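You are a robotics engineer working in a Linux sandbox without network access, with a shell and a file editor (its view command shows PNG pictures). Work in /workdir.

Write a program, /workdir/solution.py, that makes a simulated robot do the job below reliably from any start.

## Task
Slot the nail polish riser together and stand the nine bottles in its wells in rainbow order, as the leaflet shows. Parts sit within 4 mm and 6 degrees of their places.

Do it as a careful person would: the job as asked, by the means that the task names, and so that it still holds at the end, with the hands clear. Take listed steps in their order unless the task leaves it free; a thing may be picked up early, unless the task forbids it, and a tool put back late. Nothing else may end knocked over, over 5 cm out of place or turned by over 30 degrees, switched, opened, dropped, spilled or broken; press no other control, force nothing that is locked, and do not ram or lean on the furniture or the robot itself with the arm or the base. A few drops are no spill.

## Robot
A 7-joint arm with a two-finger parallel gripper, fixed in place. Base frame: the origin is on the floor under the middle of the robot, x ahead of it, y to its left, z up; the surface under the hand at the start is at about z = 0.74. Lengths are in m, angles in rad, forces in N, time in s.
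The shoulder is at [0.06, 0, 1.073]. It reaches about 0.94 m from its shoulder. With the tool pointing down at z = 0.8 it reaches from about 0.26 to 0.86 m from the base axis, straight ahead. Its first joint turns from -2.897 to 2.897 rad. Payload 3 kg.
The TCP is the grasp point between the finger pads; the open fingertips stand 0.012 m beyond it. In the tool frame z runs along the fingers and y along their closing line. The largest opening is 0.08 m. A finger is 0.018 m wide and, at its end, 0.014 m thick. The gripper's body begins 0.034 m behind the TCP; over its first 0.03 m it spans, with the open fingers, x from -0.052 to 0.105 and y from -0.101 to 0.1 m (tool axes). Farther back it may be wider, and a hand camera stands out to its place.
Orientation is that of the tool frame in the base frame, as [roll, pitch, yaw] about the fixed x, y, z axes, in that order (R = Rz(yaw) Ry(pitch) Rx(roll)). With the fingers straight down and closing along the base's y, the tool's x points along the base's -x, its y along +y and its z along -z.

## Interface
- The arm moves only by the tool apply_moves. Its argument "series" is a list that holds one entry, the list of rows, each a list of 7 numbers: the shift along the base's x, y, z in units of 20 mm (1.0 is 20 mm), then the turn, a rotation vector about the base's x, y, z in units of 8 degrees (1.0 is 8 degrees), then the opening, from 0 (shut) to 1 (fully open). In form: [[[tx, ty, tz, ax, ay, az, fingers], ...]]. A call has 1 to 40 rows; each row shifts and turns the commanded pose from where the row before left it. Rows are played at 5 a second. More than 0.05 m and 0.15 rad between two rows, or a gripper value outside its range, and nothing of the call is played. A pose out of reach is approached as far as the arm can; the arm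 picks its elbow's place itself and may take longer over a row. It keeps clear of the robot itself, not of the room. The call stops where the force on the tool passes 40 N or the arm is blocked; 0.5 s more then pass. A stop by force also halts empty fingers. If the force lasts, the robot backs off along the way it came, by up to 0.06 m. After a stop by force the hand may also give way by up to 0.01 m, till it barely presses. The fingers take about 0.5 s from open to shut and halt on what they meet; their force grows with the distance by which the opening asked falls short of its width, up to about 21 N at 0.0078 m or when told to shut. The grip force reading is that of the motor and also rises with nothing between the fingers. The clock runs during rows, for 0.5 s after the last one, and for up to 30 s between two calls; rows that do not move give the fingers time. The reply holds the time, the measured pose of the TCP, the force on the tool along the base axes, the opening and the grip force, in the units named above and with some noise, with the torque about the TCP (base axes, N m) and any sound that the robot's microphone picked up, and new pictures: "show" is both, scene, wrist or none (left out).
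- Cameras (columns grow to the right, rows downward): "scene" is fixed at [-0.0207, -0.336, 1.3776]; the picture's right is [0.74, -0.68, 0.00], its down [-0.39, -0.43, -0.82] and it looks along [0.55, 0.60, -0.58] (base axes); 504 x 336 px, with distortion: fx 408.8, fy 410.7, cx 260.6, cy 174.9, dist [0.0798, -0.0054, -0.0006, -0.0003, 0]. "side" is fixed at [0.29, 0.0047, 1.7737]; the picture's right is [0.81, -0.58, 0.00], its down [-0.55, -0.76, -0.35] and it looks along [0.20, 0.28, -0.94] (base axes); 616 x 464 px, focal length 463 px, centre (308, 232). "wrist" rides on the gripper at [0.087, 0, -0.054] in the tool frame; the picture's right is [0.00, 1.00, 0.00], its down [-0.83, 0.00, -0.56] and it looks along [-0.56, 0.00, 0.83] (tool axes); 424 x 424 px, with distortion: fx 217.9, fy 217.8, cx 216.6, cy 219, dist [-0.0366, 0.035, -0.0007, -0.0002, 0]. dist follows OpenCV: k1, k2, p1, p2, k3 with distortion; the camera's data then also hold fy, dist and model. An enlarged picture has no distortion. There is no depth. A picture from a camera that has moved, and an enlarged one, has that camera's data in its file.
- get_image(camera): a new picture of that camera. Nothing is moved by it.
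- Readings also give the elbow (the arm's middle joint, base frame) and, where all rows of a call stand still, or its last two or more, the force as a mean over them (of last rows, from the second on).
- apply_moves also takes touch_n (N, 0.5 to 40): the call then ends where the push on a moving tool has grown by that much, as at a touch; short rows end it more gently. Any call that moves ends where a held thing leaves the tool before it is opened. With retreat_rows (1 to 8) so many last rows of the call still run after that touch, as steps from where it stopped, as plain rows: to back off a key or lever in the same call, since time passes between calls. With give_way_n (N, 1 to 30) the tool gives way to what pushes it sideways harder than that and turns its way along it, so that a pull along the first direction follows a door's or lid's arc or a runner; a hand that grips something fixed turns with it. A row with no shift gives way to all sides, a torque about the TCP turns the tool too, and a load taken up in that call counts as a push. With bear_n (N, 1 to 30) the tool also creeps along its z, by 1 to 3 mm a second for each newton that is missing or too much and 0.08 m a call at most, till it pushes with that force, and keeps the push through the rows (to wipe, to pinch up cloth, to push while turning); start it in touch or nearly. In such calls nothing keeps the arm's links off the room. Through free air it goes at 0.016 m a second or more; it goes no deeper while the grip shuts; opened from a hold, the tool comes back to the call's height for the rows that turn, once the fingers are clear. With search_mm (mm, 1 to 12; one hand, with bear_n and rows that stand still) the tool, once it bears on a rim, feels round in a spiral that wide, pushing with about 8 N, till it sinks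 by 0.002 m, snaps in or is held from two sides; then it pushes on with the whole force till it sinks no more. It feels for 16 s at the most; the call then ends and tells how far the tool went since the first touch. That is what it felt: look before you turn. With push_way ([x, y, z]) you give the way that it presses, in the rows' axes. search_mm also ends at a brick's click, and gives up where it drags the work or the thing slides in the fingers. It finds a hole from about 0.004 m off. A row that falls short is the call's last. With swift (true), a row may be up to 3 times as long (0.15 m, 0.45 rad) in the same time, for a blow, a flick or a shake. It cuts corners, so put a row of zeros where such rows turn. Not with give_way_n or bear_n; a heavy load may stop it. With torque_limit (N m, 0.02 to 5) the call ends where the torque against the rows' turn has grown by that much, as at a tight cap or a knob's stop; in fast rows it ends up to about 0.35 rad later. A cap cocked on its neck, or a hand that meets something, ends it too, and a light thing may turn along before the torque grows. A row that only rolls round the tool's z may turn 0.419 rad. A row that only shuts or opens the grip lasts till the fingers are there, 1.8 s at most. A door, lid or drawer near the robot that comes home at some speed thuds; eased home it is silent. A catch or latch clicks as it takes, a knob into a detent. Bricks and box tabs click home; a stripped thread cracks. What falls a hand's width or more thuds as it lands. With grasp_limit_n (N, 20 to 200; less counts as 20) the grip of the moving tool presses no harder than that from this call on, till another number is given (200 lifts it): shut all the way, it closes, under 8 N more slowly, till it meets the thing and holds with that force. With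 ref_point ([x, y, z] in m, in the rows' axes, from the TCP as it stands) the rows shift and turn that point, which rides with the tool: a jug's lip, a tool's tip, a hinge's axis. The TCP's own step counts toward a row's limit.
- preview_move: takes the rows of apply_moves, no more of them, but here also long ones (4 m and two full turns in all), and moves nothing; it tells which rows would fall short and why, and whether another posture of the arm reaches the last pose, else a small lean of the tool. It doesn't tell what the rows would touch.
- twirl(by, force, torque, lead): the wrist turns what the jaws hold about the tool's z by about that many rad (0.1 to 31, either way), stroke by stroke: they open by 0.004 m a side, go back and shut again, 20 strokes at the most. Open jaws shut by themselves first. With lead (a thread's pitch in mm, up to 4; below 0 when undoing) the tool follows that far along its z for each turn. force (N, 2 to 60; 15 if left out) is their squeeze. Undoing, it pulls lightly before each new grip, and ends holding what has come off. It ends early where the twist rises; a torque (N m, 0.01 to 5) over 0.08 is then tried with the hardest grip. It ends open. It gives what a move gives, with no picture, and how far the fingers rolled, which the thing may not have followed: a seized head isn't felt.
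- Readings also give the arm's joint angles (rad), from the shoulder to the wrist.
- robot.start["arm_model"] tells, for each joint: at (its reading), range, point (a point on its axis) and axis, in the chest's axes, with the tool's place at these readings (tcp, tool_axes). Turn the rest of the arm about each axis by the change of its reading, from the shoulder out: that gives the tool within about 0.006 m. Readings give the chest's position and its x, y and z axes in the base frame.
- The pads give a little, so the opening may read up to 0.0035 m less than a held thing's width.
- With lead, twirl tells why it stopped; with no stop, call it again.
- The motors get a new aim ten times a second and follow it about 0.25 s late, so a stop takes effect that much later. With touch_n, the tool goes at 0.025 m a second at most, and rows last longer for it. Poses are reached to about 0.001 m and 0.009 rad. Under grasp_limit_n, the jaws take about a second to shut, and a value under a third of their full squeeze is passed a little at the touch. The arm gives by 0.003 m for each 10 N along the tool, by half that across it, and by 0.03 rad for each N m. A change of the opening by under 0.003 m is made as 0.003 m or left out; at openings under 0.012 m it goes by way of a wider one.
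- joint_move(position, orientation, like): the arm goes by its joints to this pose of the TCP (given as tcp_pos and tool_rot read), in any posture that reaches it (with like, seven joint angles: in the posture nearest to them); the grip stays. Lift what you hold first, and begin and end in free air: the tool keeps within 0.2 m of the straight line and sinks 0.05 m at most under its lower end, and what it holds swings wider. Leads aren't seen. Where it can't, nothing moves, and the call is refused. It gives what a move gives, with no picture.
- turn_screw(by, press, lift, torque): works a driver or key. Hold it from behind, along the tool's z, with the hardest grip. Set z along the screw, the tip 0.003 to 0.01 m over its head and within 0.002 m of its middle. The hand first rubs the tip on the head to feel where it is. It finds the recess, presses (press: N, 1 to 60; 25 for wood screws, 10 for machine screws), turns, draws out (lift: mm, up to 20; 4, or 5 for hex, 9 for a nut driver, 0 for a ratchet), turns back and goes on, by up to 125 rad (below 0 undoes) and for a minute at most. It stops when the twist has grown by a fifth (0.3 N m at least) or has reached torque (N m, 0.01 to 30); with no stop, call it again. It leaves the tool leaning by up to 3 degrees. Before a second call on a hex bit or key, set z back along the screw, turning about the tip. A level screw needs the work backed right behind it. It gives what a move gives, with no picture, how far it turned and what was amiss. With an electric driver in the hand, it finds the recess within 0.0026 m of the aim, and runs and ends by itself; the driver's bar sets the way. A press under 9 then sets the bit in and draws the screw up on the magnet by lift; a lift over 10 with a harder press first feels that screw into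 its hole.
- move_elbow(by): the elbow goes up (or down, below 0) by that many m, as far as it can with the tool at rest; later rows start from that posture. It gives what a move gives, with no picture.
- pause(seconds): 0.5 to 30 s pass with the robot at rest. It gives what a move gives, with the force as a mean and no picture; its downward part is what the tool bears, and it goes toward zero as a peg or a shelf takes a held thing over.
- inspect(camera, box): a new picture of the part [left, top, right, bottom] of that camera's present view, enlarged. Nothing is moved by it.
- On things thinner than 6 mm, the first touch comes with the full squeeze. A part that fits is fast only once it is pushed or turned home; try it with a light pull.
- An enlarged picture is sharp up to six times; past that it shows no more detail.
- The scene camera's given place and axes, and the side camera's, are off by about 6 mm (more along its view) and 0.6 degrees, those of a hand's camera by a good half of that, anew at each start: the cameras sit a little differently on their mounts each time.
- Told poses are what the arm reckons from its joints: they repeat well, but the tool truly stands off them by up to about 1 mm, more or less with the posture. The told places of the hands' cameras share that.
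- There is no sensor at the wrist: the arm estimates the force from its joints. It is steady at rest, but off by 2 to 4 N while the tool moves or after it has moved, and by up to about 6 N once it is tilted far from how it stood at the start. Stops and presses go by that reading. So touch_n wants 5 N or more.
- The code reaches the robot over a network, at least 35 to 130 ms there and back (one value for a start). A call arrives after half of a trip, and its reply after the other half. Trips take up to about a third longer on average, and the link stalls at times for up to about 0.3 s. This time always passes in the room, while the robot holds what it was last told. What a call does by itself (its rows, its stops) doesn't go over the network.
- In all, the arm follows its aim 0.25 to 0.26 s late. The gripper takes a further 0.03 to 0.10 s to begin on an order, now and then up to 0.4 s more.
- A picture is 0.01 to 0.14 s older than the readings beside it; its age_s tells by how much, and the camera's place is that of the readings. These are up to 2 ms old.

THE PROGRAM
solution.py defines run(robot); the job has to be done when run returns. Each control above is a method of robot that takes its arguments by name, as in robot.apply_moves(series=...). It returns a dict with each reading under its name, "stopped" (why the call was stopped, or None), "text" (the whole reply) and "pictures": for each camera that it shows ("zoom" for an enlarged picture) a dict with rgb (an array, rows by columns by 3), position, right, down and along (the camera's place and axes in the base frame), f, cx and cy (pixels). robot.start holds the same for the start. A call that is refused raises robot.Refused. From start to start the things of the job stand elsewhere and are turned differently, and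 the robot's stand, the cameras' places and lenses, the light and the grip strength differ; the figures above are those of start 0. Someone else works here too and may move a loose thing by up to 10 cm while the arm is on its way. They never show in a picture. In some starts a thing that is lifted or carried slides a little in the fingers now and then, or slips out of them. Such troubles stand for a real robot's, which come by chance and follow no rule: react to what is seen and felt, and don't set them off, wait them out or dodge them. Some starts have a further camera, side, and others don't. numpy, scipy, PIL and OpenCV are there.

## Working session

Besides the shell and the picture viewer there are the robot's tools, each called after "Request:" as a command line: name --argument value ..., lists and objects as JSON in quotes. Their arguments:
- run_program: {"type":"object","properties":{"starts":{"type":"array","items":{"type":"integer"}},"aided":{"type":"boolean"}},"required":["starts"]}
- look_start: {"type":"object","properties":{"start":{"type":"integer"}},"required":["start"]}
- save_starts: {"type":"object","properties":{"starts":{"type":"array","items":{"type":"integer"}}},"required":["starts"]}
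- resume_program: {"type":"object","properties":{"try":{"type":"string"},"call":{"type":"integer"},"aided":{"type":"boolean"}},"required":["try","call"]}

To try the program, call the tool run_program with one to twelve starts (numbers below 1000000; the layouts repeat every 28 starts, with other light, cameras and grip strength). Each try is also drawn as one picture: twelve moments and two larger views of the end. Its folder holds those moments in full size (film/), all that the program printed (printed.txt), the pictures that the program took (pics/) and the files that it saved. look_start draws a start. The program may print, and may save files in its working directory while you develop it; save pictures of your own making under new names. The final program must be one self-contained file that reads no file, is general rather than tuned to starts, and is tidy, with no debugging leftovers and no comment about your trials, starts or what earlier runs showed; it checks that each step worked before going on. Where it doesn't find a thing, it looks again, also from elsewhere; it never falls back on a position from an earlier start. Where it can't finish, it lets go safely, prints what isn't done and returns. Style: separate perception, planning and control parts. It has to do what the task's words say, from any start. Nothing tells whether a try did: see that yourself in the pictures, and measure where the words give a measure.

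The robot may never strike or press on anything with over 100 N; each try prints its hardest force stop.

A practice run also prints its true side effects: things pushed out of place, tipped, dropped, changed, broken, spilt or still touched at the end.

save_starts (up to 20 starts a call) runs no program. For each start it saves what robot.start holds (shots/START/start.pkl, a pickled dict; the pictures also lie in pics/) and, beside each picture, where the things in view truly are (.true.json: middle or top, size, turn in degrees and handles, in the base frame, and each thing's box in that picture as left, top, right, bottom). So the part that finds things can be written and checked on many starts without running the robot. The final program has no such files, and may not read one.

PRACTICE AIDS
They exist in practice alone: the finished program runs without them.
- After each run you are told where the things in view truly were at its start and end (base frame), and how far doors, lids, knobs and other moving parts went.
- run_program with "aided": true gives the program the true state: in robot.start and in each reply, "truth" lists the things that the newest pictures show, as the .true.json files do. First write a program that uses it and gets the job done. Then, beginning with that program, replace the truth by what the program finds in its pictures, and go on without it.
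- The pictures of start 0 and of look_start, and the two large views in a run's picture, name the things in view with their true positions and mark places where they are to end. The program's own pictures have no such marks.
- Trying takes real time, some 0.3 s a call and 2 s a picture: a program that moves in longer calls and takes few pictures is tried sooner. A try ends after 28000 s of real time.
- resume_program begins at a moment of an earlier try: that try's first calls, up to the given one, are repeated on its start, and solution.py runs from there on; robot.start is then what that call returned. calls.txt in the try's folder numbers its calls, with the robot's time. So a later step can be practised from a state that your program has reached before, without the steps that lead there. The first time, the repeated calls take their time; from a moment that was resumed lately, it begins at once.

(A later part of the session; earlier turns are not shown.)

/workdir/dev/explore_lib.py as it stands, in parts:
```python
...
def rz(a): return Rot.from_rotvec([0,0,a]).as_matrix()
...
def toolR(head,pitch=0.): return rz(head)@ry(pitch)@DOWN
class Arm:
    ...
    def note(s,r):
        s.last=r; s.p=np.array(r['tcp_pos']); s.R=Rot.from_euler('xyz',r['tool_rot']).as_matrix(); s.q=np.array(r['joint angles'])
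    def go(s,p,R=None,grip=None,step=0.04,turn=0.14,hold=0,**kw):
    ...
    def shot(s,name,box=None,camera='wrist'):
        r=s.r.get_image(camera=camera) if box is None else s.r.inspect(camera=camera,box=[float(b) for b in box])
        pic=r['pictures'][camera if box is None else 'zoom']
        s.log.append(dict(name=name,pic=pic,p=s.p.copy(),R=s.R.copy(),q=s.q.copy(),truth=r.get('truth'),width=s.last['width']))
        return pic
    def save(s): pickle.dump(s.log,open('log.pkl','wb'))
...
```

Request:
run_program --starts '[1]' --aided true

```text
start 1: the program ran to its end; ended at 49 s after 40 calls; force stops 0; side effects: none; picture: runs/005_start1/film.png
truly, at the start (base frame, m): riser base middle [0.645, 0.214, 0.756], turned 178.0 degrees; stepped side panel middle [0.617, -0.171, 0.803], turned -90.0 degrees; stepped side panel middle [0.617, -0.219, 0.803], turned -90.0 degrees; riser shelf middle [0.478, 0.421, 0.753], turned -20.0 degrees; riser shelf middle [0.638, 0.47, 0.756], turned -90.0 degrees; riser shelf middle [0.715, 0.47, 0.756], turned -90.0 degrees; polish bottle middle [0.463, -0.003, 0.779], turned 178.0 degrees; polish bottle middle [0.608, -0.119, 0.787], turned -58.0 degrees; polish bottle middle [0.682, 0.025, 0.787], turned -164.0 degrees; polish bottle middle [0.381, -0.011, 0.779], turned -2.0 degrees; polish bottle middle [0.417, 0.076, 0.779], turned 13.0 degrees; polish bottle middle [0.617, -0.042, 0.787], turned -45.0 degrees; polish bottle middle [0.658, 0.092, 0.787], turned 92.0 degrees; polish bottle middle [0.683, -0.032, 0.787], turned 21.0 degrees; polish bottle middle [0.558, 0.028, 0.787], turned -26.0 degrees; beige felt board middle [0.71, 0.19, 0.744], turned -90.0 degrees
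truly, at the end (base frame, m): riser base middle [0.645, 0.214, 0.756], turned 178.0 degrees; stepped side panel middle [0.617, -0.171, 0.803], turned -90.0 degrees; stepped side panel middle [0.617, -0.219, 0.803], turned -90.0 degrees; riser shelf middle [0.478, 0.421, 0.753], turned -20.0 degrees; riser shelf middle [0.638, 0.47, 0.756], turned -90.0 degrees; riser shelf middle [0.715, 0.47, 0.756], turned -90.0 degrees; polish bottle middle [0.463, -0.003, 0.779], turned 178.0 degrees; polish bottle middle [0.608, -0.119, 0.787], turned -58.0 degrees; polish bottle middle [0.682, 0.025, 0.787], turned -164.0 degrees; polish bottle middle [0.381, -0.011, 0.779], turned -2.0 degrees; polish bottle middle [0.417, 0.076, 0.779], turned 13.0 degrees; polish bottle middle [0.617, -0.042, 0.787], turned -45.0 degrees; polish bottle middle [0.658, 0.092, 0.787], turned 92.0 degrees; polish bottle middle [0.683, -0.032, 0.787], turned 21.0 degrees; polish bottle middle [0.558, 0.028, 0.787], turned -26.0 degrees; panel holder middle [0.627, -0.195, 0.756], turned -90.0 degrees
.3] w 0.0801 0.2 q [ 0.035  0.26   0.337  1.901 -0.426  0.845 -1.991] t 16.1
go [0.6777 0.1939 1.0611] err mm [0.4 0.5 0.9] rot [ 0.003   0.0036 -0.0014] F [0.0, 1.3, -0.7] w 0.0801 0.1 q [ 0.063  0.323  0.276  1.672 -0.091  1.161 -1.208] t 18.4
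go [0.5411 0.2489 0.8748] err mm [-0.11 -0.63  0.14] rot [-0.0029  0.0015 -0.0032] F [-1.1, 0.5, 0.7] w 0.0801 0.2 q [ 0.37   0.435  0.237  2.    -0.559  1.114 -0.579] t 20.5
go [0.541  0.2483 0.9749] err mm [ 0.1  0.1 -0.7] rot [ 0.003  -0.0036  0.0046] F [0.2, 0.4, -0.5] w 0.0801 0.2 q [ 0.143  0.106  0.337  2.211 -0.045  0.827 -1.065] t 22.4
go [0.638  0.5079 0.9719] err mm [-17.13 -43.04   1.18] rot [ 0.096  -0.0017 -0.0036] F [-0.4, 1.8, 0.8] w 0.0801 0.1 q [ 0.737  1.154  0.209  0.483 -0.524  1.868 -0.773] t 24.5
go [0.638  0.4251 0.8519] err mm [ 0.37 -0.16 -0.24] rot [ 0.001  -0.003  -0.0024] F [-1.8, 1.7, 1.6] w 0.0801 0.1 q [ 0.684  1.161  0.15   0.791 -0.541  1.634 -0.705] t 26.4
go [0.638  0.4553 0.8595] err mm [-0.39 -0.31  0.29] rot [-0.003  -0.0026  0.0066] F [-0.3, 1.0, -1.1] w 0.0801 0.0 q [ 0.377  0.874  0.398  1.361 -0.37   0.979 -0.721] t 28.4
go [0.55 0.1  1.  ] err mm [-0.2 -0.1 -0.4] rot [ 0.0036 -0.004  -0.0016] F [0.2, 1.2, 0.1] w 0.0801 0.1 q [ 0.031 -0.054  0.168  2.332  0.016  0.86   0.19 ] t 31.6
go [ 0.6169 -0.0514  0.9402] err mm [0.4  0.37 0.59] rot [ 0.006  -0.0006 -0.0024] F [-0.6, 1.2, 0.9] w 0.0801 0.0 q [-0.019  0.215  0.003  2.159 -0.478  0.822  1.895] t 34.8
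go [ 0.617  -0.2281  0.982 ] err mm [ 0.27 -0.19  0.3 ] rot [-0.002  -0.0014  0.0076] F [-0.2, -0.2, -1.7] w 0.0801 0.1 q [-0.532  0.412  0.005  1.737  0.48   1.323  0.84 ] t 37.2
go [ 0.5517 -0.195   0.9729] err mm [-0.57  1.    0.39] rot [ 0.0006  0.002  -0.0036] F [0.3, 0.2, -0.2] w 0.0801 0.0 q [-0.469  0.068  0.093  2.255 -0.009  0.82  -0.368] t 40.6
go [ 0.5511 -0.194   1.    ] err mm [-0.1 -0.3 -0.7] rot [ 0.001 -0.    -0.   ] F [0.5, 0.2, 0.0] w 0.0801 0.2 q [-0.468  0.028  0.091  2.231 -0.003  0.885 -0.37 ] t 41.6
go [0.3925 0.1389 1.    ] err mm [ 0.47 -0.13  0.2 ] rot [ 0.0028 -0.0044 -0.0024] F [0.1, 0.8, 0.7] w 0.0801 0.0 q [-0.229 -0.618  0.805  2.74   0.042  0.897  1.644] t 44.9
go [0.3925 0.1389 0.8731] err mm [ 0.87 -0.43  0.51] rot [-0.0071 -0.0012 -0.0002] F [-0.6, 1.0, 0.3] w 0.0801 0.0 q [-0.733 -0.344  1.344  2.813 -0.127  0.503  1.895] t 46.5
go [0.5 0.  1. ] err mm [-1.4  0.  -0.3] rot [0.0036 0.009  0.0016] F [-1.5, 1.0, 0.0] w 0.0801 0.0 q [-0.279 -0.234  0.278  2.517  0.089  0.86  -0.07 ] t 49.1
```

```bash
cd /workdir; head -30 runs/005_start1/printed.txt; cat > dev/sheet.py <<'E'
import sys,pickle,cv2,numpy as np
def sheet(ims,path,cols=4,labels=None,size=None):
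    out=[]
    H=max(i.shape[0] for i in ims); W=max(i.shape[1] for i in ims)
    for k,im in enumerate(ims):
        c=np.zeros((H,W,3),np.uint8); c[:im.shape[0],:im.shape[1]]=im
        if size: c=cv2.resize(c,None,fx=size/W,fy=size/W,interpolation=cv2.INTER_AREA if size<W else cv2.INTER_CUBIC)
        cv2.putText(c,str(labels[k] if labels else k),(4,16),0,0.5,(255,255,0),1); out.append(c)
    while len(out)%cols: out.append(np.zeros_like(out[0]))
    cv2.imwrite(path,np.vstack([np.hstack(out[i:i+cols]) for i in range(0,len(out),cols)])[...,::-1])
if __name__=='__main__':
    L=pickle.load(open(sys.argv[1],'rb'))
    idx=range(len(L)) if len(sys.argv)<3 else eval(sys.argv[2])
    sheet([L[i]['pic']['rgb'] for i in idx],'/tmp/v/s.png',labels=[f"{i} {L[i]['name']}" for i in idx],cols=int(sys.argv[3]) if len(sys.argv)>3 else 4)
E
python3 dev/sheet.py runs/005_start1/log.pkl "range(0,18)" 5 
```

```text
go [0.529  0.214  1.0083] err mm [ 0.77 -0.2  -0.31] rot [ 0.0004  0.002  -0.0016] F [-0.3, 1.4, 0.3] w 0.0801 0.1 q [ 0.478 -0.017 -0.051  2.262  0.     0.899  0.429] t 1.4
clock: 1.4
tcp_pos: [0.5298, 0.2138, 1.008]
tool_rot: [-3.142, -0.002, 3.14]
wrist_force: [-0.3, 1.4, 0.3]
moment: [0.07, 0.13, -0.04]
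width: 0.0801
grasp_force: 0.1
joint angles: [0.478, -0.017, -0.051, 2.262, 0.0, 0.899, 0.429]
elbow: [0.13, 0.032, 1.3901]
joints allow a turn about the tool's z of: [1.571, -4.014]
chest position: [0.0, 0.0002, 1.0729]
chest axes: [[1.0, 0.0, 0.0], [0.0, 1.0, 0.0], [0.0, 0.0, 1.0]]
go [0.603  0.3221 1.0083] err mm [-0.98 -0.19 -0.01] rot [-0.0032  0.0026  0.0024] F [-0.6, 0.5, 0.7] w 0.0801 0.2 q [ 0.586  0.307 -0.056  1.824  0.017  1.016  1.721] t 4.5
go [0.6597 0.2185 1.034 ] err mm [-0.17 -0.44  0.1 ] rot [ 0.005   0.0005 -0.0041] F [-1.1, 1.6, 0.4] w 0.0801 0.1 q [ 0.278  0.702  0.099  1.091 -0.026  1.848  0.072] t 7.9
go [0.6595 0.2181 1.0341] err mm [-0.1  0.8 -1.3] rot [-0.0032 -0.0057  0.0019] F [-0.1, 1.0, 0.2] w 0.0801 0.0 q [ 0.234  0.415  0.176  1.573 -0.176  1.335 -0.443] t 9.7
go [0.6368 0.0983 1.0083] err mm [-0.1   0.08  0.89] rot [-0.0036  0.0059 -0.0004] F [0.2, 0.7, -0.6] w 0.0801 0.0 q [-0.014  0.18   0.192  2.005 -0.044  0.967 -1.299] t 11.5
go [0.645  0.2294 1.034 ] err mm [ 0.69 -0.05  0.2 ] rot [ 0.001  -0.0032 -0.0017] F [-1.3, 1.4, 0.8] w 0.0801 0.1 q [ 0.314  0.429  0.229  1.58  -0.525  1.44  -0.883] t 13.5
go [0.6781 0.1941 1.0317] err mm [-0.37 -0.21 -0.57] rot [0.0018 0.0001 0.0061] F [-0.7, 1.3, -0.3] w 0.0801 0.2 q [ 0.035  0.26   0.337  1.901 -0.426  0.845 -1.991] t 16.1
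go [0.6777 0.1939 1.0611] err mm [0.4 0.5 0.9] rot [ 0.003   0.0036 -0.0014] F [0.0, 1.3, -0.7] w 0.0801 0.1 q [ 0.063  0.323  0.276  1.672 -0.091  1.161 -1.208] t 18.4
go [0.5411 0.2489 0.8748] err mm [-0.11 -0.63  0.14] rot [-0.0029  0.0015 -0.0032] F [-1.1, 0.5, 0.7] w 0.0801 0.2 q [ 0.37   0.435  0.237  2.    -0.559  1.114 -0.579] t 20.5
go [0.541  0.2483 0.9749] err mm [ 0.1  0.1 -0.7] rot [ 0.003  -0.0036  0.0046] F [0.2, 0.4, -0.5] w 0.0801 0.2 q [ 0.143  0.106  0.337  2.211 -0.045  0.827 -1.065] t 22.4
go [0.638  0.5079 0.9719] err mm [-17.13 -43.04   1.18] rot [ 0.096  -0.0017 -0.0036] F [-0.4, 1.8, 0.8] w 0.0801 0.1 q [ 0.737  1.154  0.209  0.483 -0.524  1.868 -0.773] t 24.5
go [0.638  0.4251 0.8519] err mm [ 0.37 -0.16 -0.24] rot [ 0.001  -0.003  -0.0024] F [-1.8, 1.7, 1.6] w 0.0801 0.1 q [ 0.684  1.161  0.15   0.791 -0.541  1.634 -0.705] t 26.4
go [0.638  0.4553 0.8595] err mm [-0.39 -0.31  0.29] rot [-0.003  -0.0026  0.0066] F [-0.3, 1.0, -1.1] w 0.0801 0.0 q [ 0.377  0.874  0.398  1.361 -0.37   0.979 -0.721] t 28.4
go [0.55 0.1  1.  ] err mm [-0.2 -0.1 -0.4] rot [ 0.0036 -0.004  -0.0016] F [0.2, 1.2, 0.1] w 0.0801 0.1 q [ 0.031 -0.054  0.168  2.332  0.016  0.86   0.19 ] t 31.6
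go [ 0.6169 -0.0514  0.9402] err mm [0.4  0.37 0.59] rot [ 0.006  -0.0006 -0.0024] F [-0.6, 1.2, 0.9] w 0.0801 0.0 q [-0.019  0.215  0.003  2.159 -0.478  0.822  1.895] t 34.8
go [ 0.617  -0.2281  0.982 ] err mm [ 0.27 -0.19  0.3 ] rot [-0.002  -0.0014  0.0076] F [-0.2, -0.2, -1.7] w 0.0801 0.1 q [-0.532  0.412  0.005  1.737  0.48   1.323  0.84 ] t 37.2
go [ 0.5517 -0.195   0.9729] err mm [-0.57  1.    0.39] rot [ 0.0006  0.002  -0.0036] F [0.3, 0.2, -0.2] w 0.0801 0.0 q [-0.469  0.068  0.093  2.255 -0.009  0.82  -0.368] t 40.6
go [ 0.5511 -0.194   1.    ] err mm [-0.1 -0.3 -0.7] rot [ 0.001 -0.    -0.   ] F [0.5, 0.2, 0.0] w 0.0801 0.2 q [-0.468  0.028  0.091  2.231 -0.003  0.885 -0.37 ] t 41.6
```

View /tmp/v/s.png

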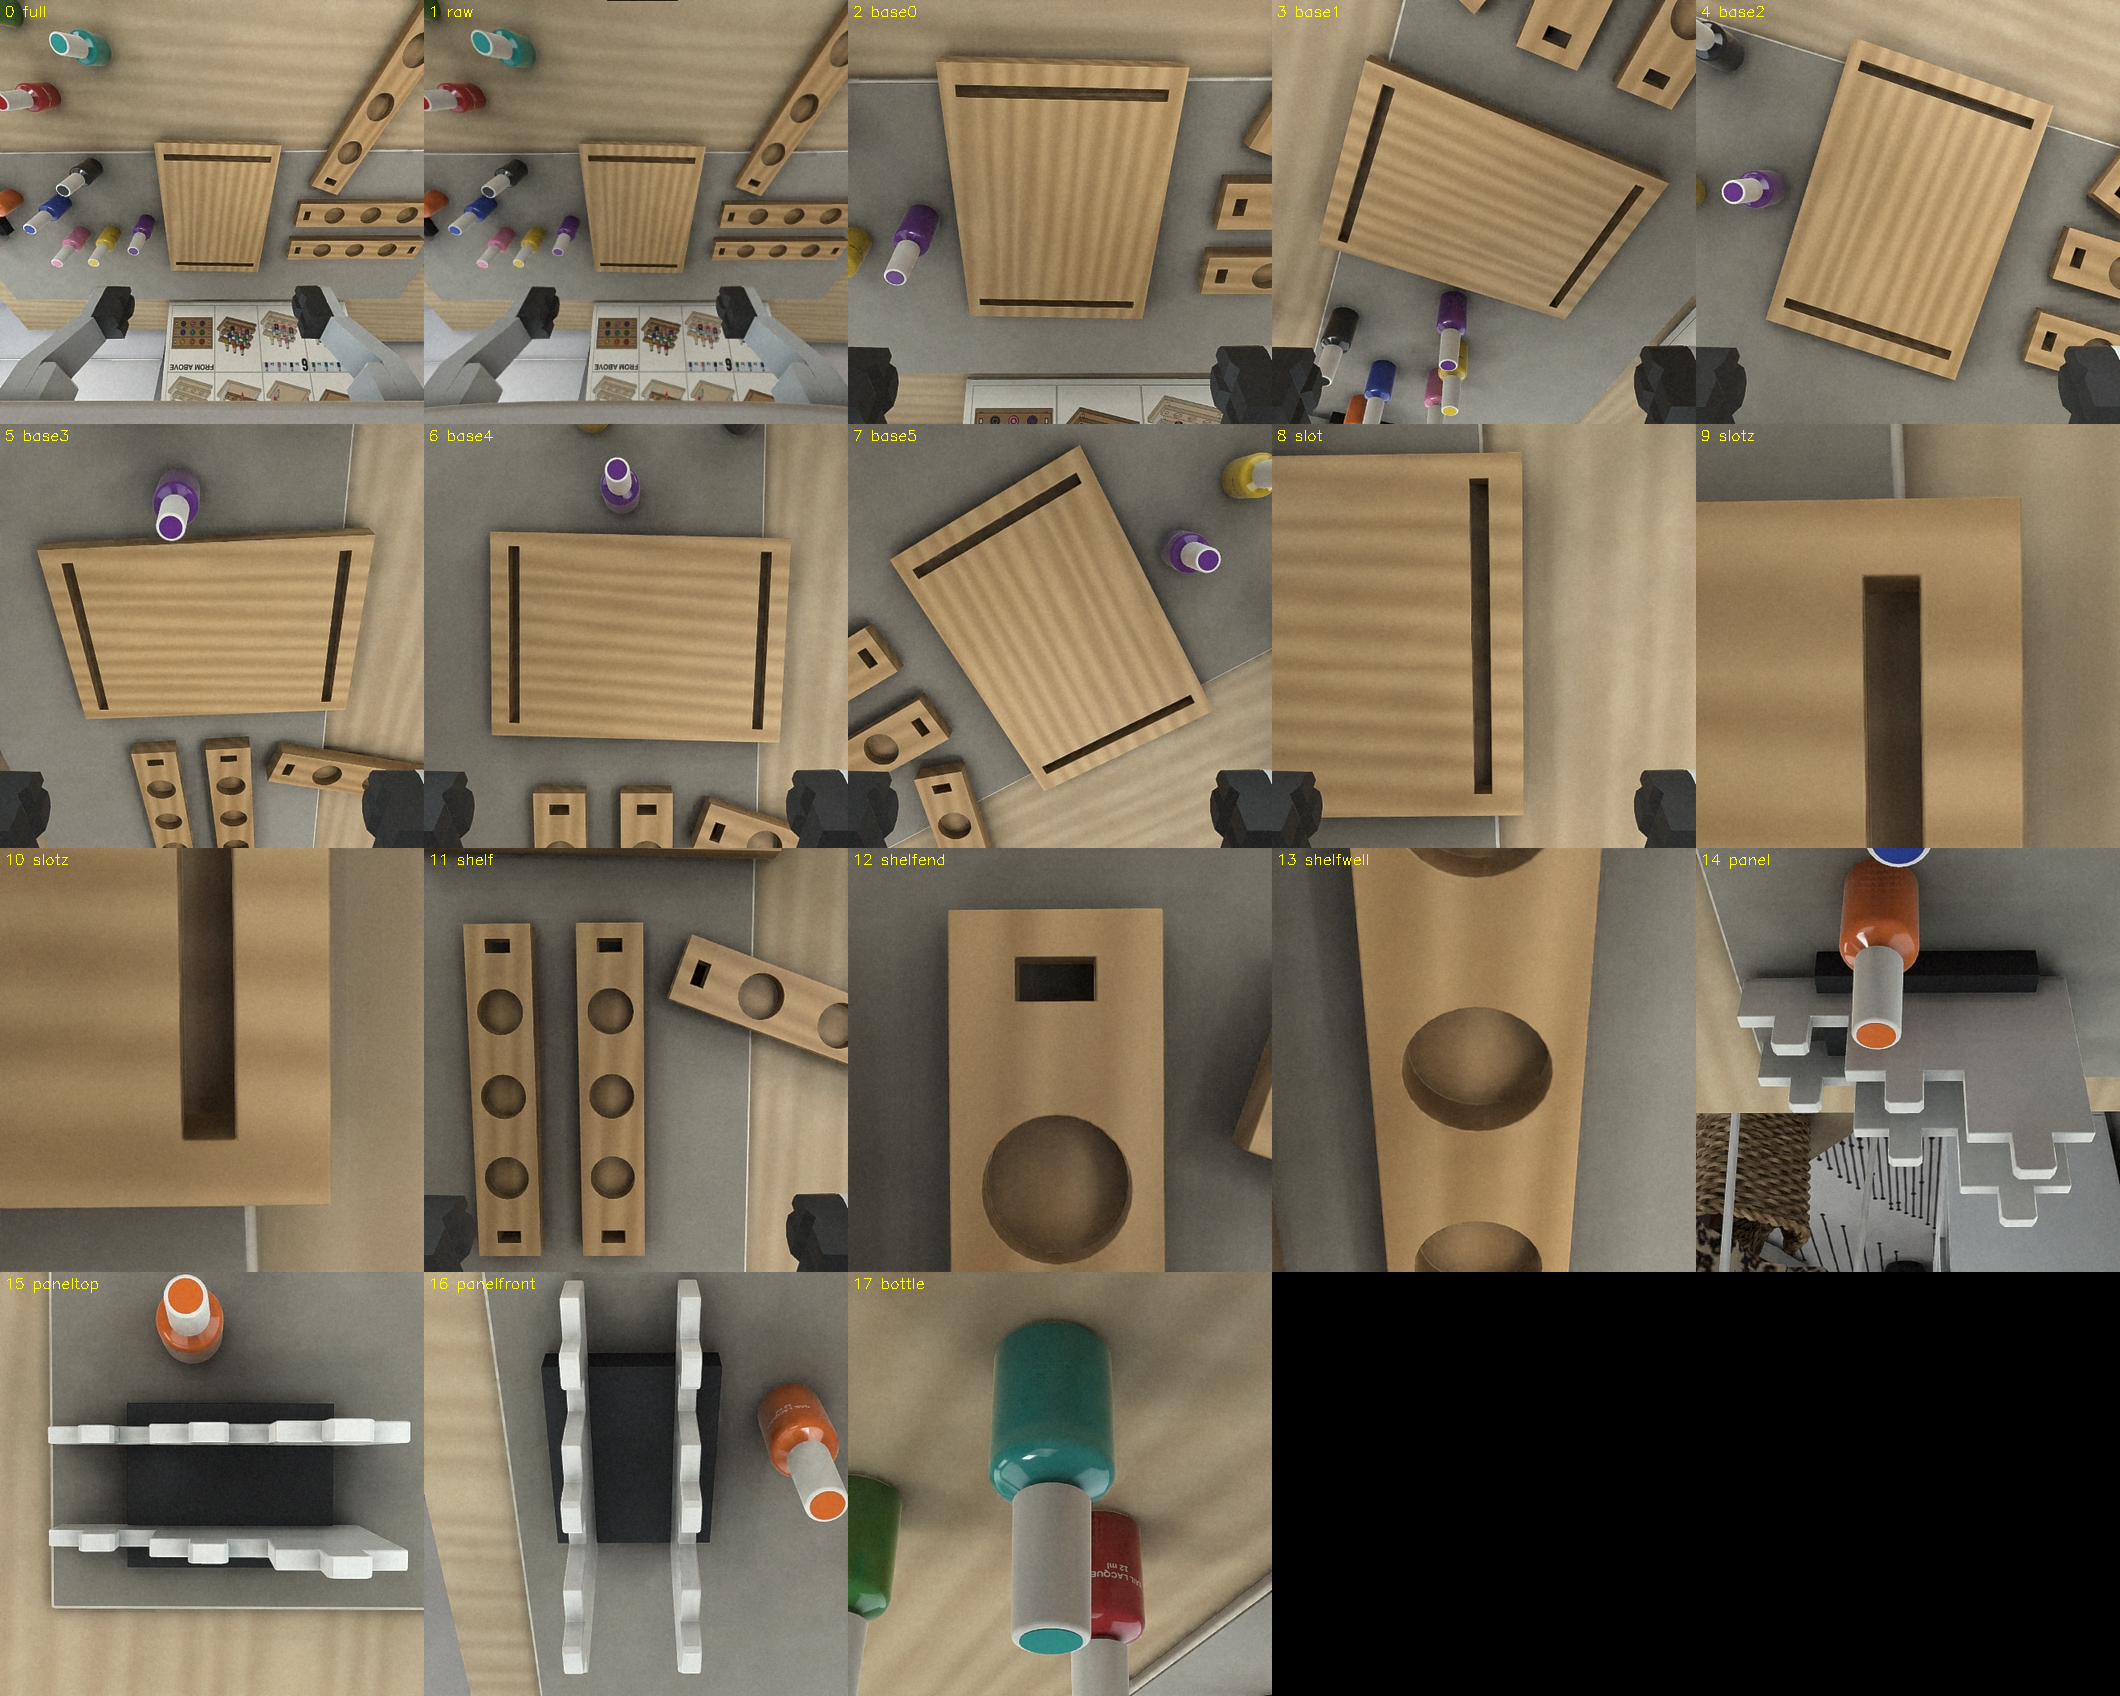

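```bash
cd /workdir; cat > dev/fit0.py <<'E'
import numpy as np, cv2, pickle
from scipy.optimize import least_squares
from scipy.ndimage import map_coordinates, gaussian_filter
from scipy.spatial.transform import Rotation as Rot
np.set_printoptions(precision=3,suppress=True,linewidth=160)
def cam(pic,he=np.zeros(6),dv=np.zeros(6)):
    R=np.array([pic['right'],pic['down'],pic['along']]).T; u,_,vt=np.linalg.svd(R); R=u@vt
    return np.array(pic['position'])+R@he[:3]+dv[:3], Rot.from_rotvec(dv[3:]).as_matrix()@R@Rot.from_rotvec(he[3:]).as_matrix()
def proj(pic,c,X,fs=1.,pp=(0,0)):
    Y=(X-c[0])@c[1]; return np.stack([pic['f']*fs*Y[:,0]/Y[:,2]+pic['cx']+pp[0],pic['f']*fs*Y[:,1]/Y[:,2]+pic['cy']+pp[1]],1)
def seg(a,b,n):
    a=np.array(a,float);b=np.array(b,float);t=np.linspace(0.12,0.88,n)[:,None]; return a+(b-a)*t,np.tile((b-a)/np.linalg.norm(b-a),(n,1))
def rect(cx,cy,hx,hy,z,nx,ny):
    c=[(cx-hx,cy-hy,z),(cx+hx,cy-hy,z),(cx+hx,cy+hy,z),(cx-hx,cy+hy,z)]
    return [seg(c[i],c[(i+1)%4],[nx,ny][i%2]) for i in range(4)]
def circ(cx,cy,r,z,n):
    a=np.arange(n)*2*np.pi/n; return [(np.c_[cx+r*np.cos(a),cy+r*np.sin(a),z+0*a],np.c_[-np.sin(a),np.cos(a),0*a])]
def cat(L): return np.vstack([l[0] for l in L]),np.vstack([l[1] for l in L])
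def search(pic,uv,nrm,rng):
    g=pic.setdefault('g',gaussian_filter(pic['rgb'].astype(float),(0.6,0.6,0)))
    s=np.arange(-rng,rng+.01,0.25); t=np.c_[-nrm[:,1],nrm[:,0]]
    prof=0
    for k in (-1.5,0,1.5):
        P=uv[:,None]+s[None,:,None]*nrm[:,None]+k*t[:,None]
        prof=prof+np.stack([map_coordinates(g[...,c],[P[...,1],P[...,0]],order=3 if 0 else 1,mode='nearest') for c in range(3)],-1)/3
    d=np.linalg.norm(prof[:,4:]-prof[:,:-4],axis=-1); ss=s[2:-2]
    i=np.clip(d.argmax(1),1,d.shape[1]-2); r=np.arange(len(i))
    a,b,c=d[r,i-1],d[r,i],d[r,i+1]; off=ss[i]+0.25*np.clip(0.5*(a-c)/(a-2*b+c-1e-9),-1,1)
    ok=(b>6)&(uv>3).all(1)&(uv<420).all(1)
    return off,ok
def fit(pics,model,x0,prior,ranges=(14,8,4,2.5,2),scale=None):
    "model(x,i)-> X,T,cam,fs,pp"
    x=x0.copy()
    for rng in ranges:
        M=[]
        for i,p in enumerate(pics):
            X,T,c,fs,pp=model(x,i); uv=proj(p,c,X,fs,pp); t=proj(p,c,X+T*1e-4,fs,pp)-uv; t/=np.linalg.norm(t,axis=1)[:,None]; n=np.c_[t[:,1],-t[:,0]]
            off,ok=search(p,uv,n,rng*(p['f']/432 if rng>3 else 1)); M.append((uv+n*off[:,None],n,ok))
        def res(x,split=False):
            o=[]
            for i,p in enumerate(pics):
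                X,T,c,fs,pp=model(x,i); q,n,ok=M[i]; o.append((((proj(p,c,X,fs,pp)-q)*n).sum(1))[ok])
            return o if split else np.concatenate(o+[(x-x0)/prior*0.3])
        x=least_squares(res,x,loss='soft_l1' if rng>3 else 'cauchy',f_scale=0.5,x_scale=np.minimum(prior,0.003),max_nfev=25).x
    print('med resid',np.array([np.median(abs(r)) for r in res(x,True)]),[len(r) for r in res(x,True)])
    return x
def draw(p,uv,s=2):
    im=cv2.resize(p['rgb'],None,fx=s,fy=s,interpolation=cv2.INTER_CUBIC)
    for u in uv:
        if abs(u).max()<2000: cv2.circle(im,(int(round((u[0]+.5)*s-.5)),int(round((u[1]+.5)*s-.5))),1,(255,0,255),-1)
    return im
E
cat > /tmp/m1.py <<'E'
import sys; sys.path.insert(0,'/workdir/dev')
from fit0 import *
L=pickle.load(open('/workdir/runs/005_start1/log.pkl','rb'))
pics=[L[i]['pic'] for i in range(2,9)]
for p in pics: print(p['f'],p['cx'],p['cy'])
n=len(pics)
for vp,fp in [(1e-6,1e-6),(1e-6,1e-2),(4e-4,1e-6)]:
    def model(x,i):
        g=x[12:18]
        X,T=cat(rect(0,0,.125,.087,0,30,20)+rect(g[0],g[4],g[2],g[3],0,3,20)+rect(g[1],g[5],g[2],g[3],0,3,20))
        R=Rot.from_rotvec(x[3:6]).as_matrix()
        return X@R.T+x[:3],T@R.T,cam(pics[i],x[6:12],x[21+6*i:27+6*i]),1+x[18],x[19:21]
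    x0=np.r_[.645,.214,.764,0,0,np.radians(-2),np.zeros(6),-.105,.105,.0045,.0755,0,0,0,0,0,np.zeros(6*n)]
    prior=np.r_[np.ones(6),[.005]*3,[.01]*3,np.ones(6),fp,fp*100,fp*100,np.tile([vp]*3+[vp*2]*3,n)]
    x=fit(pics,model,x0,prior)
    print('pose',x[:3]*1e3,np.degrees(x[3:6]),'he',x[6:9]*1e3,np.degrees(x[9:12]),'geo',x[12:18]*1e3,'f',x[18:21])
    if vp>1e-5: print(x[21:].reshape(-1,6)*1e3)
    np.save('/tmp/he1.npy',x[6:12])
E
time python3 /tmp/m1.py
```

```text
431.5 211.8 211.7
431.5 211.8 211.7
431.5 211.8 211.7
431.5 211.8 211.7
431.5 211.8 211.7
431.5 211.8 211.7
431.5 211.8 211.7
med resid [0.296 0.111 0.097 0.125 0.183 0.098 0.185] [192, 192, 192, 192, 192, 192, 90]
pose [644.499 213.529 763.215] [-0.029  0.002 -1.715] he [ 1.869 -2.615 -5.293] [ 0.092 -0.213  0.158] geo [-105.156  105.098    4.445   75.607    0.033    0.019] f [-0. -0.  0.]
med resid [0.276 0.106 0.092 0.127 0.18  0.101 0.187] [192, 192, 192, 192, 192, 192, 90]
pose [644.513 213.514 763.19 ] [-0.004  0.002 -1.789] he [ 1.855 -2.422 -4.735] [-0.062 -0.303  0.231] geo [-105.181  105.101    4.444   75.612    0.021    0.024] f [-0.002 -0.718  1.492]
med resid [0.14  0.057 0.062 0.107 0.191 0.183 0.193] [192, 192, 192, 192, 192, 148, 90]
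pose [644.398 213.445 763.192] [-0.002  0.058 -1.786] he [ 2.359 -2.284 -5.309] [ 0.16  -0.296  0.226] geo [-105.131  105.116    4.439   75.616    0.016    0.005] f [ 0. -0. -0.]
[[ 0.112  0.12   0.124  0.277 -0.273 -0.035]
 [-0.011 -0.009  0.005  0.024 -0.004 -0.367]
 [ 0.035 -0.052  0.066 -0.18   0.094 -0.036]
 [-0.139 -0.218 -0.063 -0.119  0.024  0.225]
 [-0.085 -0.02   0.079 -0.119  0.298  0.486]
 [29.188  0.193 -3.55   0.003 84.83  -0.573]
 [ 0.071 -0.017 -0.087  0.083 -0.256  0.355]]
real	0m30.024s
user	0m41.724s
sys	0m0.225s
```

```bash
cd /workdir; cat > /tmp/m2.py <<'E'
import sys; sys.path.insert(0,'/workdir/dev')
from fit0 import *
from sheet import sheet
L=pickle.load(open('/workdir/runs/005_start1/log.pkl','rb'))
he=np.array([1.869e-3,-2.615e-3,-5.293e-3,*np.radians([0.092,-0.213,0.158])])
ims=[]
for idx in ([11],[12],[11,12,13]):
    pics=[L[i]['pic'] for i in idx]
    def model(x,i):
        g=x[6:]
        X,T=cat(rect(0,0,.12,g[5],0,40,8)+rect(g[0],0,g[1],g[2],0,4,6)+rect(-g[0],0,g[1],g[2],0,4,6)+sum([circ(k*g[3],0,g[4],0,24) for k in (-1,0,1)],[]))
        R=Rot.from_rotvec(x[3:6]).as_matrix()
        return X@R.T+x[:3],T@R.T,cam(pics[i],he),1,(0,0)
    x0=np.r_[.638,.47,.7632,0,0,np.pi/2,.105,.0045,.0087,.06,.016,.023]
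    x=fit(pics,model,x0,np.r_[1,1,1e-4,1e-3,1e-3,1,np.ones(6)],ranges=(5,3,2,2))
    print(x[:3]*1e3,np.degrees(x[3:6]),x[6:]*1e3)
for i,p in enumerate(pics):
    X,T,c,_,_=model(x,i); ims.append(draw(p,proj(p,c,X),1.5))
# panel side: unproject onto plane y=-0.167
p=L[14]['pic']; c=cam(p,he)
xs=np.arange(0.53,0.71,0.0002); zs=np.arange(0.865,0.74,-0.0002)
XX,ZZ=np.meshgrid(xs,zs); uv=proj(p,c,np.c_[XX.ravel(),XX.ravel()*0-0.1675,ZZ.ravel()]).reshape(*XX.shape,2).astype(np.float32)
o=cv2.remap(p['rgb'],uv[...,0],uv[...,1],cv2.INTER_CUBIC)
for k in range(0,900,50): cv2.line(o,(k,0),(k,6),(255,0,0)); cv2.putText(o,str(round(xs[k]*1e3)),(k,18),0,.35,(255,255,0))
for k in range(0,625,25): cv2.line(o,(0,k),(6,k),(255,0,0)); cv2.putText(o,str(round(zs[k]*1e3)),(8,k+4),0,.35,(255,255,0))
cv2.imwrite('/tmp/v/a.png',o[...,::-1])
p=L[17]['pic']; c=cam(p,he)
h=-1.2; ax=np.array([-np.sin(h),np.cos(h),0]); C=np.array([.417,.076,0])
def outline(prof):
    return np.vstack([circ(.4168,.0762,r,.7395+z,60)[0][0] for r,z in prof])
ims.append(draw(p,proj(p,c,outline([(.015,0.001),(.015,.037),(.009,.045),(.009,.078)])),1.5))
sheet(ims,'/tmp/v/s.png',cols=4,size=450)
E
time python3 /tmp/m2.py
```

```text
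med resid [0.124] [208]
[637.554 468.896 763.162] [ 0.029 -0.019 90.05 ] [105.112   4.716   8.55   60.012  15.972  22.962]
med resid [0.166] [74]
[637.836 469.38  763.2  ] [-0.001  0.006 89.959] [105.072   4.741   8.767  59.882  16.08   23.018]
med resid [0.371 0.226 0.259] [208, 74, 91]
[637.797 469.271 763.202] [-0.068  0.025 89.994] [104.973   4.745   8.718  59.853  16.067  23.001]
real	0m1.802s
user	0m1.964s
sys	0m0.112s
```

View /tmp/v/a.png

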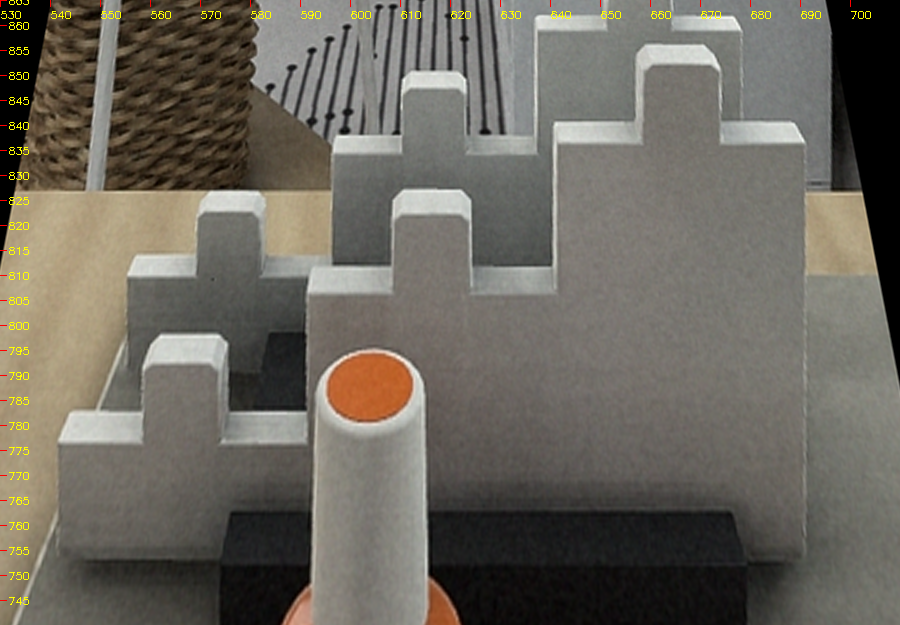

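View /tmp/v/s.png

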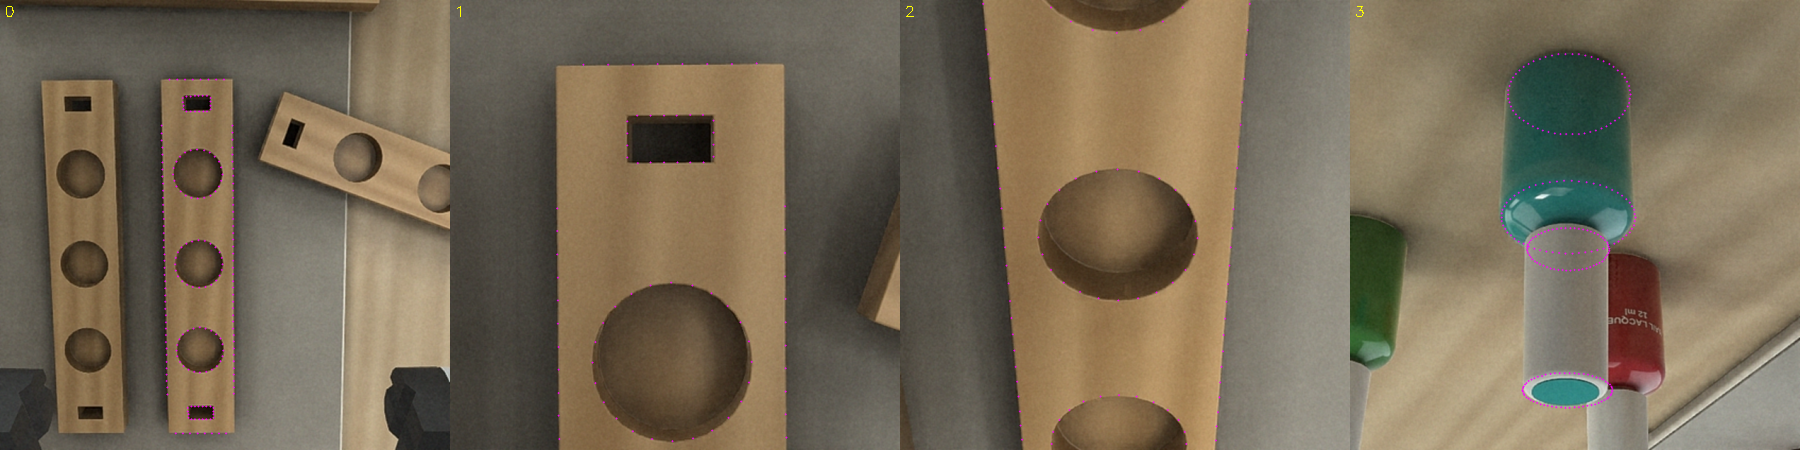

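```bash
cd /workdir; cat dev/explore_lib.py > solution.py; cat >> solution.py <<'E'
def run(robot):
    a=Arm(robot)
    def rel(d,w=(0,0,0),hold=0,**kw):
        p0,R0=a.p.copy(),a.R.copy()
        r=robot.apply_moves(series=[[[*[x/20 for x in d],*[x/1000/np.radians(8) for x in w],a.grip]]+[[0.]*6+[a.grip]]*hold],**kw); a.note(r)
        print('rel',d,w,'->',np.round((a.p-p0)*1e3,2),np.round(Rot.from_matrix(a.R@R0.T).as_rotvec()*1e3,1),r['wrist_force'],r['stopped'])
    T=np.array([0.55,0.1,0.95]); RT=toolR(1.2)
    a.go(T,RT)
    rel([0,0,0]); rel([0,0,0],hold=5)
    for k in range(4): a.go(T,RT)
    for d in ([.3,0,0],[.3,0,0],[.3,0,0],[.3,0,0],[-.3,0,0],[-.3,0,0],[-.3,0,0],[-.3,0,0],[0,.5,0],[0,.5,0],[0,-.5,0],[0,-.5,0],[0,0,-1],[0,0,-1],[0,0,-2],[0,0,-5],[0,0,-10],[0,0,10]): rel(d)
    for w in ([0,0,3],[0,0,3],[0,0,3],[0,0,-3],[0,0,-3],[0,0,-3],[3,0,0],[3,0,0],[-3,0,0],[-3,0,0]): rel([0,0,0],w)
    # body underside
    a.go([0.667,-0.25,0.95],toolR(np.pi/2),grip=0.018)
    for dy in (0,0.06):
      for d in (0.018,0.024,0.030,0.036,0.042,0.050):
        a.go([0.667+dy,-0.223-d,0.85],toolR(np.pi/2))
        r=a.go([0.667+dy,-0.223-d,0.775],toolR(np.pi/2),touch_n=5)
        print('BODY',dy,d,'tab top above tcp',round(0.853-a.p[2],4),r['stopped'])
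        a.go([a.p[0],a.p[1],0.85])
    print(r['text'])
    a.go([0.667,-0.25,0.95],toolR(np.pi/2))
    # panel
    a.go([0.653,-0.2195,0.90],toolR(0),grip=0.026); a.shot('pre',[0,0,424,424])
    a.go([0.653,-0.2195,0.827]); a.shot('down',[0,0,424,424])
    r=a.go(a.p,grip=0.0,hold=4); print(r['text']); a.shot('held',[0,0,424,424])
    a.go(a.p+[0,0,0.12]); a.shot('held',[0,0,424,424]); a.shot('heldraw')
    a.go([0.5395,0.18,0.93],toolR(-np.pi/2-np.radians(1.75)))
    c=np.array([0.6445,0.2135,0]); R=rz(np.radians(-1.75)); t=c+R@[-0.105,-0.036,0.754+0.074]
    a.go(t+[0,0,0.02]);a.go(t+[0,0,0.02],toolR(-np.pi/2-np.radians(1.75)));a.go(t+[0,0,0.02],toolR(-np.pi/2-np.radians(1.75))); a.shot('hover',[0,0,424,424])
    r=a.go(t-[0,0,0.004],toolR(-np.pi/2-np.radians(1.75)),touch_n=6); print(r['text']); a.shot('in',[0,0,424,424])
    r=a.go(a.p,grip=0.026,hold=3); a.shot('rel',[0,0,424,424])
    a.go(a.p+[0,0,0.1]); a.shot('up',[0,0,424,424])
    # shelf
    a.go([0.638,0.469,0.93],toolR(np.pi/2),grip=0.058); a.go([0.638,0.469,0.764]); a.shot('shelfdown',[0,0,424,424])
    r=a.go(a.p,grip=0.0,hold=4);a.go(a.p+[0,0,0.15]); a.shot('shelfheld',[0,0,424,424])
    a.go([0.638,0.469,0.765]); a.go(a.p,grip=0.058,hold=3); a.go(a.p+[0,0,0.15])
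    a.go([0.417,0.076,0.92],toolR(0),grip=0.034); a.go([0.417,0.076,0.85]); a.shot('bot',[0,0,424,424]); a.go([0.417,0.076,0.810])
    r=a.go(a.p,grip=0.0,hold=4);a.go(a.p+[0,0,0.12]); a.shot('botheld',[0,0,424,424])
    a.go([0.42,-0.1,1.1],toolR(-0.5)); s=robot.start['pictures']['scene']
    v=a.p+[0,0,0.06]-s['position']; u=s['f']*(v@s['right'])/(v@s['along'])+s['cx']; w=s['f']*(v@s['down'])/(v@s['along'])+s['cy']
    a.shot('hand',[u-70,w-60,u+70,w+60],camera='scene')
    a.save()
E
```

```text
(no output)
```

Request:
run_program --starts '[1]' --aided true

```text
start 1: the program ran to its end; ended at 145 s after 111 calls; force stops 0; side effects: riser teal is still touched; picture: runs/006_start1/film.png
truly, at the start (base frame, m): riser base middle [0.645, 0.214, 0.756], turned 178.0 degrees; stepped side panel middle [0.617, -0.171, 0.803], turned -90.0 degrees; stepped side panel middle [0.617, -0.219, 0.803], turned -90.0 degrees; riser shelf middle [0.478, 0.421, 0.753], turned -20.0 degrees; riser shelf middle [0.638, 0.47, 0.756], turned -90.0 degrees; riser shelf middle [0.715, 0.47, 0.756], turned -90.0 degrees; polish bottle middle [0.463, -0.003, 0.779], turned 178.0 degrees; polish bottle middle [0.608, -0.119, 0.787], turned -58.0 degrees; polish bottle middle [0.682, 0.025, 0.787], turned -164.0 degrees; polish bottle middle [0.381, -0.011, 0.779], turned -2.0 degrees; polish bottle middle [0.417, 0.076, 0.779], turned 13.0 degrees; polish bottle middle [0.617, -0.042, 0.787], turned -45.0 degrees; polish bottle middle [0.658, 0.092, 0.787], turned 92.0 degrees; polish bottle middle [0.683, -0.032, 0.787], turned 21.0 degrees; polish bottle middle [0.558, 0.028, 0.787], turned -26.0 degrees; beige felt board middle [0.71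, 0.19, 0.744], turned -90.0 degrees
truly, at the end (base frame, m): riser base middle [0.645, 0.214, 0.756], turned 178.0 degrees; stepped side panel middle [0.617, -0.172, 0.803], turned -90.0 degrees; stepped side panel middle [0.54, 0.217, 0.804], turned 178.0 degrees; riser shelf middle [0.478, 0.421, 0.753], turned -20.0 degrees; riser shelf middle [0.638, 0.47, 0.756], turned -90.0 degrees; riser shelf middle [0.715, 0.47, 0.756], turned -90.0 degrees; polish bottle middle [0.463, -0.003, 0.779], turned 178.0 degrees; polish bottle middle [0.608, -0.119, 0.787], turned -58.0 degrees; polish bottle middle [0.682, 0.025, 0.787], turned -164.0 degrees; polish bottle middle [0.381, -0.011, 0.779], turned -2.0 degrees; polish bottle middle [0.42, -0.1, 1.068], turned -16.0 degrees; polish bottle middle [0.617, -0.042, 0.787], turned -45.0 degrees; polish bottle middle [0.658, 0.092, 0.787], turned 92.0 degrees; polish bottle middle [0.683, -0.032, 0.787], turned 21.0 degrees; polish bottle middle [0.558, 0.028, 0.787], turned -26.0 degrees; panel holder middle [0.627, -0.196, 0.756], turned -90.0 degrees
  0.3] rot [ 0.0023  0.0091 -0.001 ] F [0.6, -0.5, 0.3] w 0.0261 0.0 q [ 0.939  0.396 -0.538  2.335  0.428  0.506  1.658] t 117.7
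go [0.5382 0.18   0.9282] err mm [-0.3 -0.2 -0.1] rot [ 0.0019 -0.0041 -0.    ] F [0.7, -1.2, -0.8] w 0.0261 0.1 q [ 1.052  0.136 -0.689  2.344  0.14   0.7    1.862] t 119.1
go [0.638 0.469 0.93 ] err mm [ -73.7 -215.6   -1.4] rot [ 1.8000e-03 -8.0000e-04  2.3158e+00] F [-0.4, 1.1, 0.0] w 0.0579 0.1 q [ 1.691  1.723 -1.782  2.039  1.614  1.829  2.07 ] t 122.4
go [0.638 0.469 0.764] err mm [ -70.7 -208.9  158. ] rot [ 0.0071 -0.0003  0.009 ] F [-0.3, 0.1, -1.3] w 0.0579 0.1 q [ 1.698  1.686 -1.749  2.025  1.604  1.784  2.075] t 124.0
go [0.5673 0.2601 0.922 ] err mm [ 0.  -0.1 -0.1] rot [-0.0007 -0.0007 -0.    ] F [-0.2, 0.2, -1.4] w 0.0 28.5 q [ 1.698  1.686 -1.749  2.026  1.606  1.784  2.075] t 126.2
go [0.5673 0.26   1.0719] err mm [-0.2  0.2  0.3] rot [0. 0. 0.] F [0.0, 1.2, -1.8] w 0.0 28.3 q [ 1.595  1.543 -2.004  1.871  1.414  1.976  2.075] t 127.8
go [0.638 0.469 0.765] err mm [ -68.  -201.5  294. ] rot [0.0007 0.0007 0.009 ] F [-0.6, 1.0, -0.8] w 0.0 28.2 q [ 1.527  1.7   -2.082  1.866  1.559  2.1    2.072] t 129.0
go [0.57   0.2675 1.059 ] err mm [-0.6  0.6  0.4] rot [0. 0. 0.] F [-0.8, 0.9, -0.3] w 0.0579 0.0 q [ 1.529  1.698 -2.082  1.868  1.557  2.1    2.072] t 130.8
go [0.5694 0.2681 1.2094] err mm [ -0.9  -2.  -56.8] rot [-0.0057 -0.0013  0.007 ] F [-0.3, 0.3, -0.2] w 0.0579 0.0 q [ 1.288  1.724 -2.382  1.696  1.665  2.391  2.072] t 132.1
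go [0.417 0.076 0.92 ] err mm [-0.4 -0.6 -0.3] rot [-0.0036 -0.005   0.0036] F [0.5, 0.3, 0.7] w 0.0339 0.1 q [ 2.023  1.377 -1.738  2.702  1.337  1.459 -0.686] t 136.2
go [0.417 0.076 0.85 ] err mm [ 0.  -0.5  0.1] rot [-0.001   0.002  -0.0052] F [-0.4, 1.3, -0.4] w 0.0339 0.3 q [ 1.984  1.377 -1.517  2.704  1.534  1.367 -0.71 ] t 137.2
go [0.417 0.076 0.81 ] err mm [0.9 0.2 0.1] rot [0. 0. 0.] F [-0.2, 0.1, 0.0] w 0.0339 0.2 q [ 1.948  1.382 -1.389  2.684  1.648  1.314 -0.726] t 138.4
go [0.4179 0.0762 0.8101] err mm [-0.4  0.5 -0.3] rot [-0.    -0.002 -0.   ] F [-0.2, 0.8, 0.3] w 0.0177 35.9 q [ 1.951  1.382 -1.388  2.684  1.649  1.314 -0.724] t 140.2
go [0.4175 0.0767 0.9298] err mm [-0.4  0.1  1.1] rot [0. 0. 0.] F [-0.4, 0.1, -1.3] w 0.0177 35.7 q [ 2.025  1.379 -1.772  2.693  1.307  1.477 -0.674] t 141.5
go [ 0.42 -0.1   1.1 ] err mm [ 0.4 -0.1 -1.5] rot [ 0.0032 -0.0017 -0.0006] F [0.2, -0.2, -0.7] w 0.0177 36.1 q [ 1.522  1.232 -2.18   2.459  0.892  1.655 -0.572] t 144.4
```

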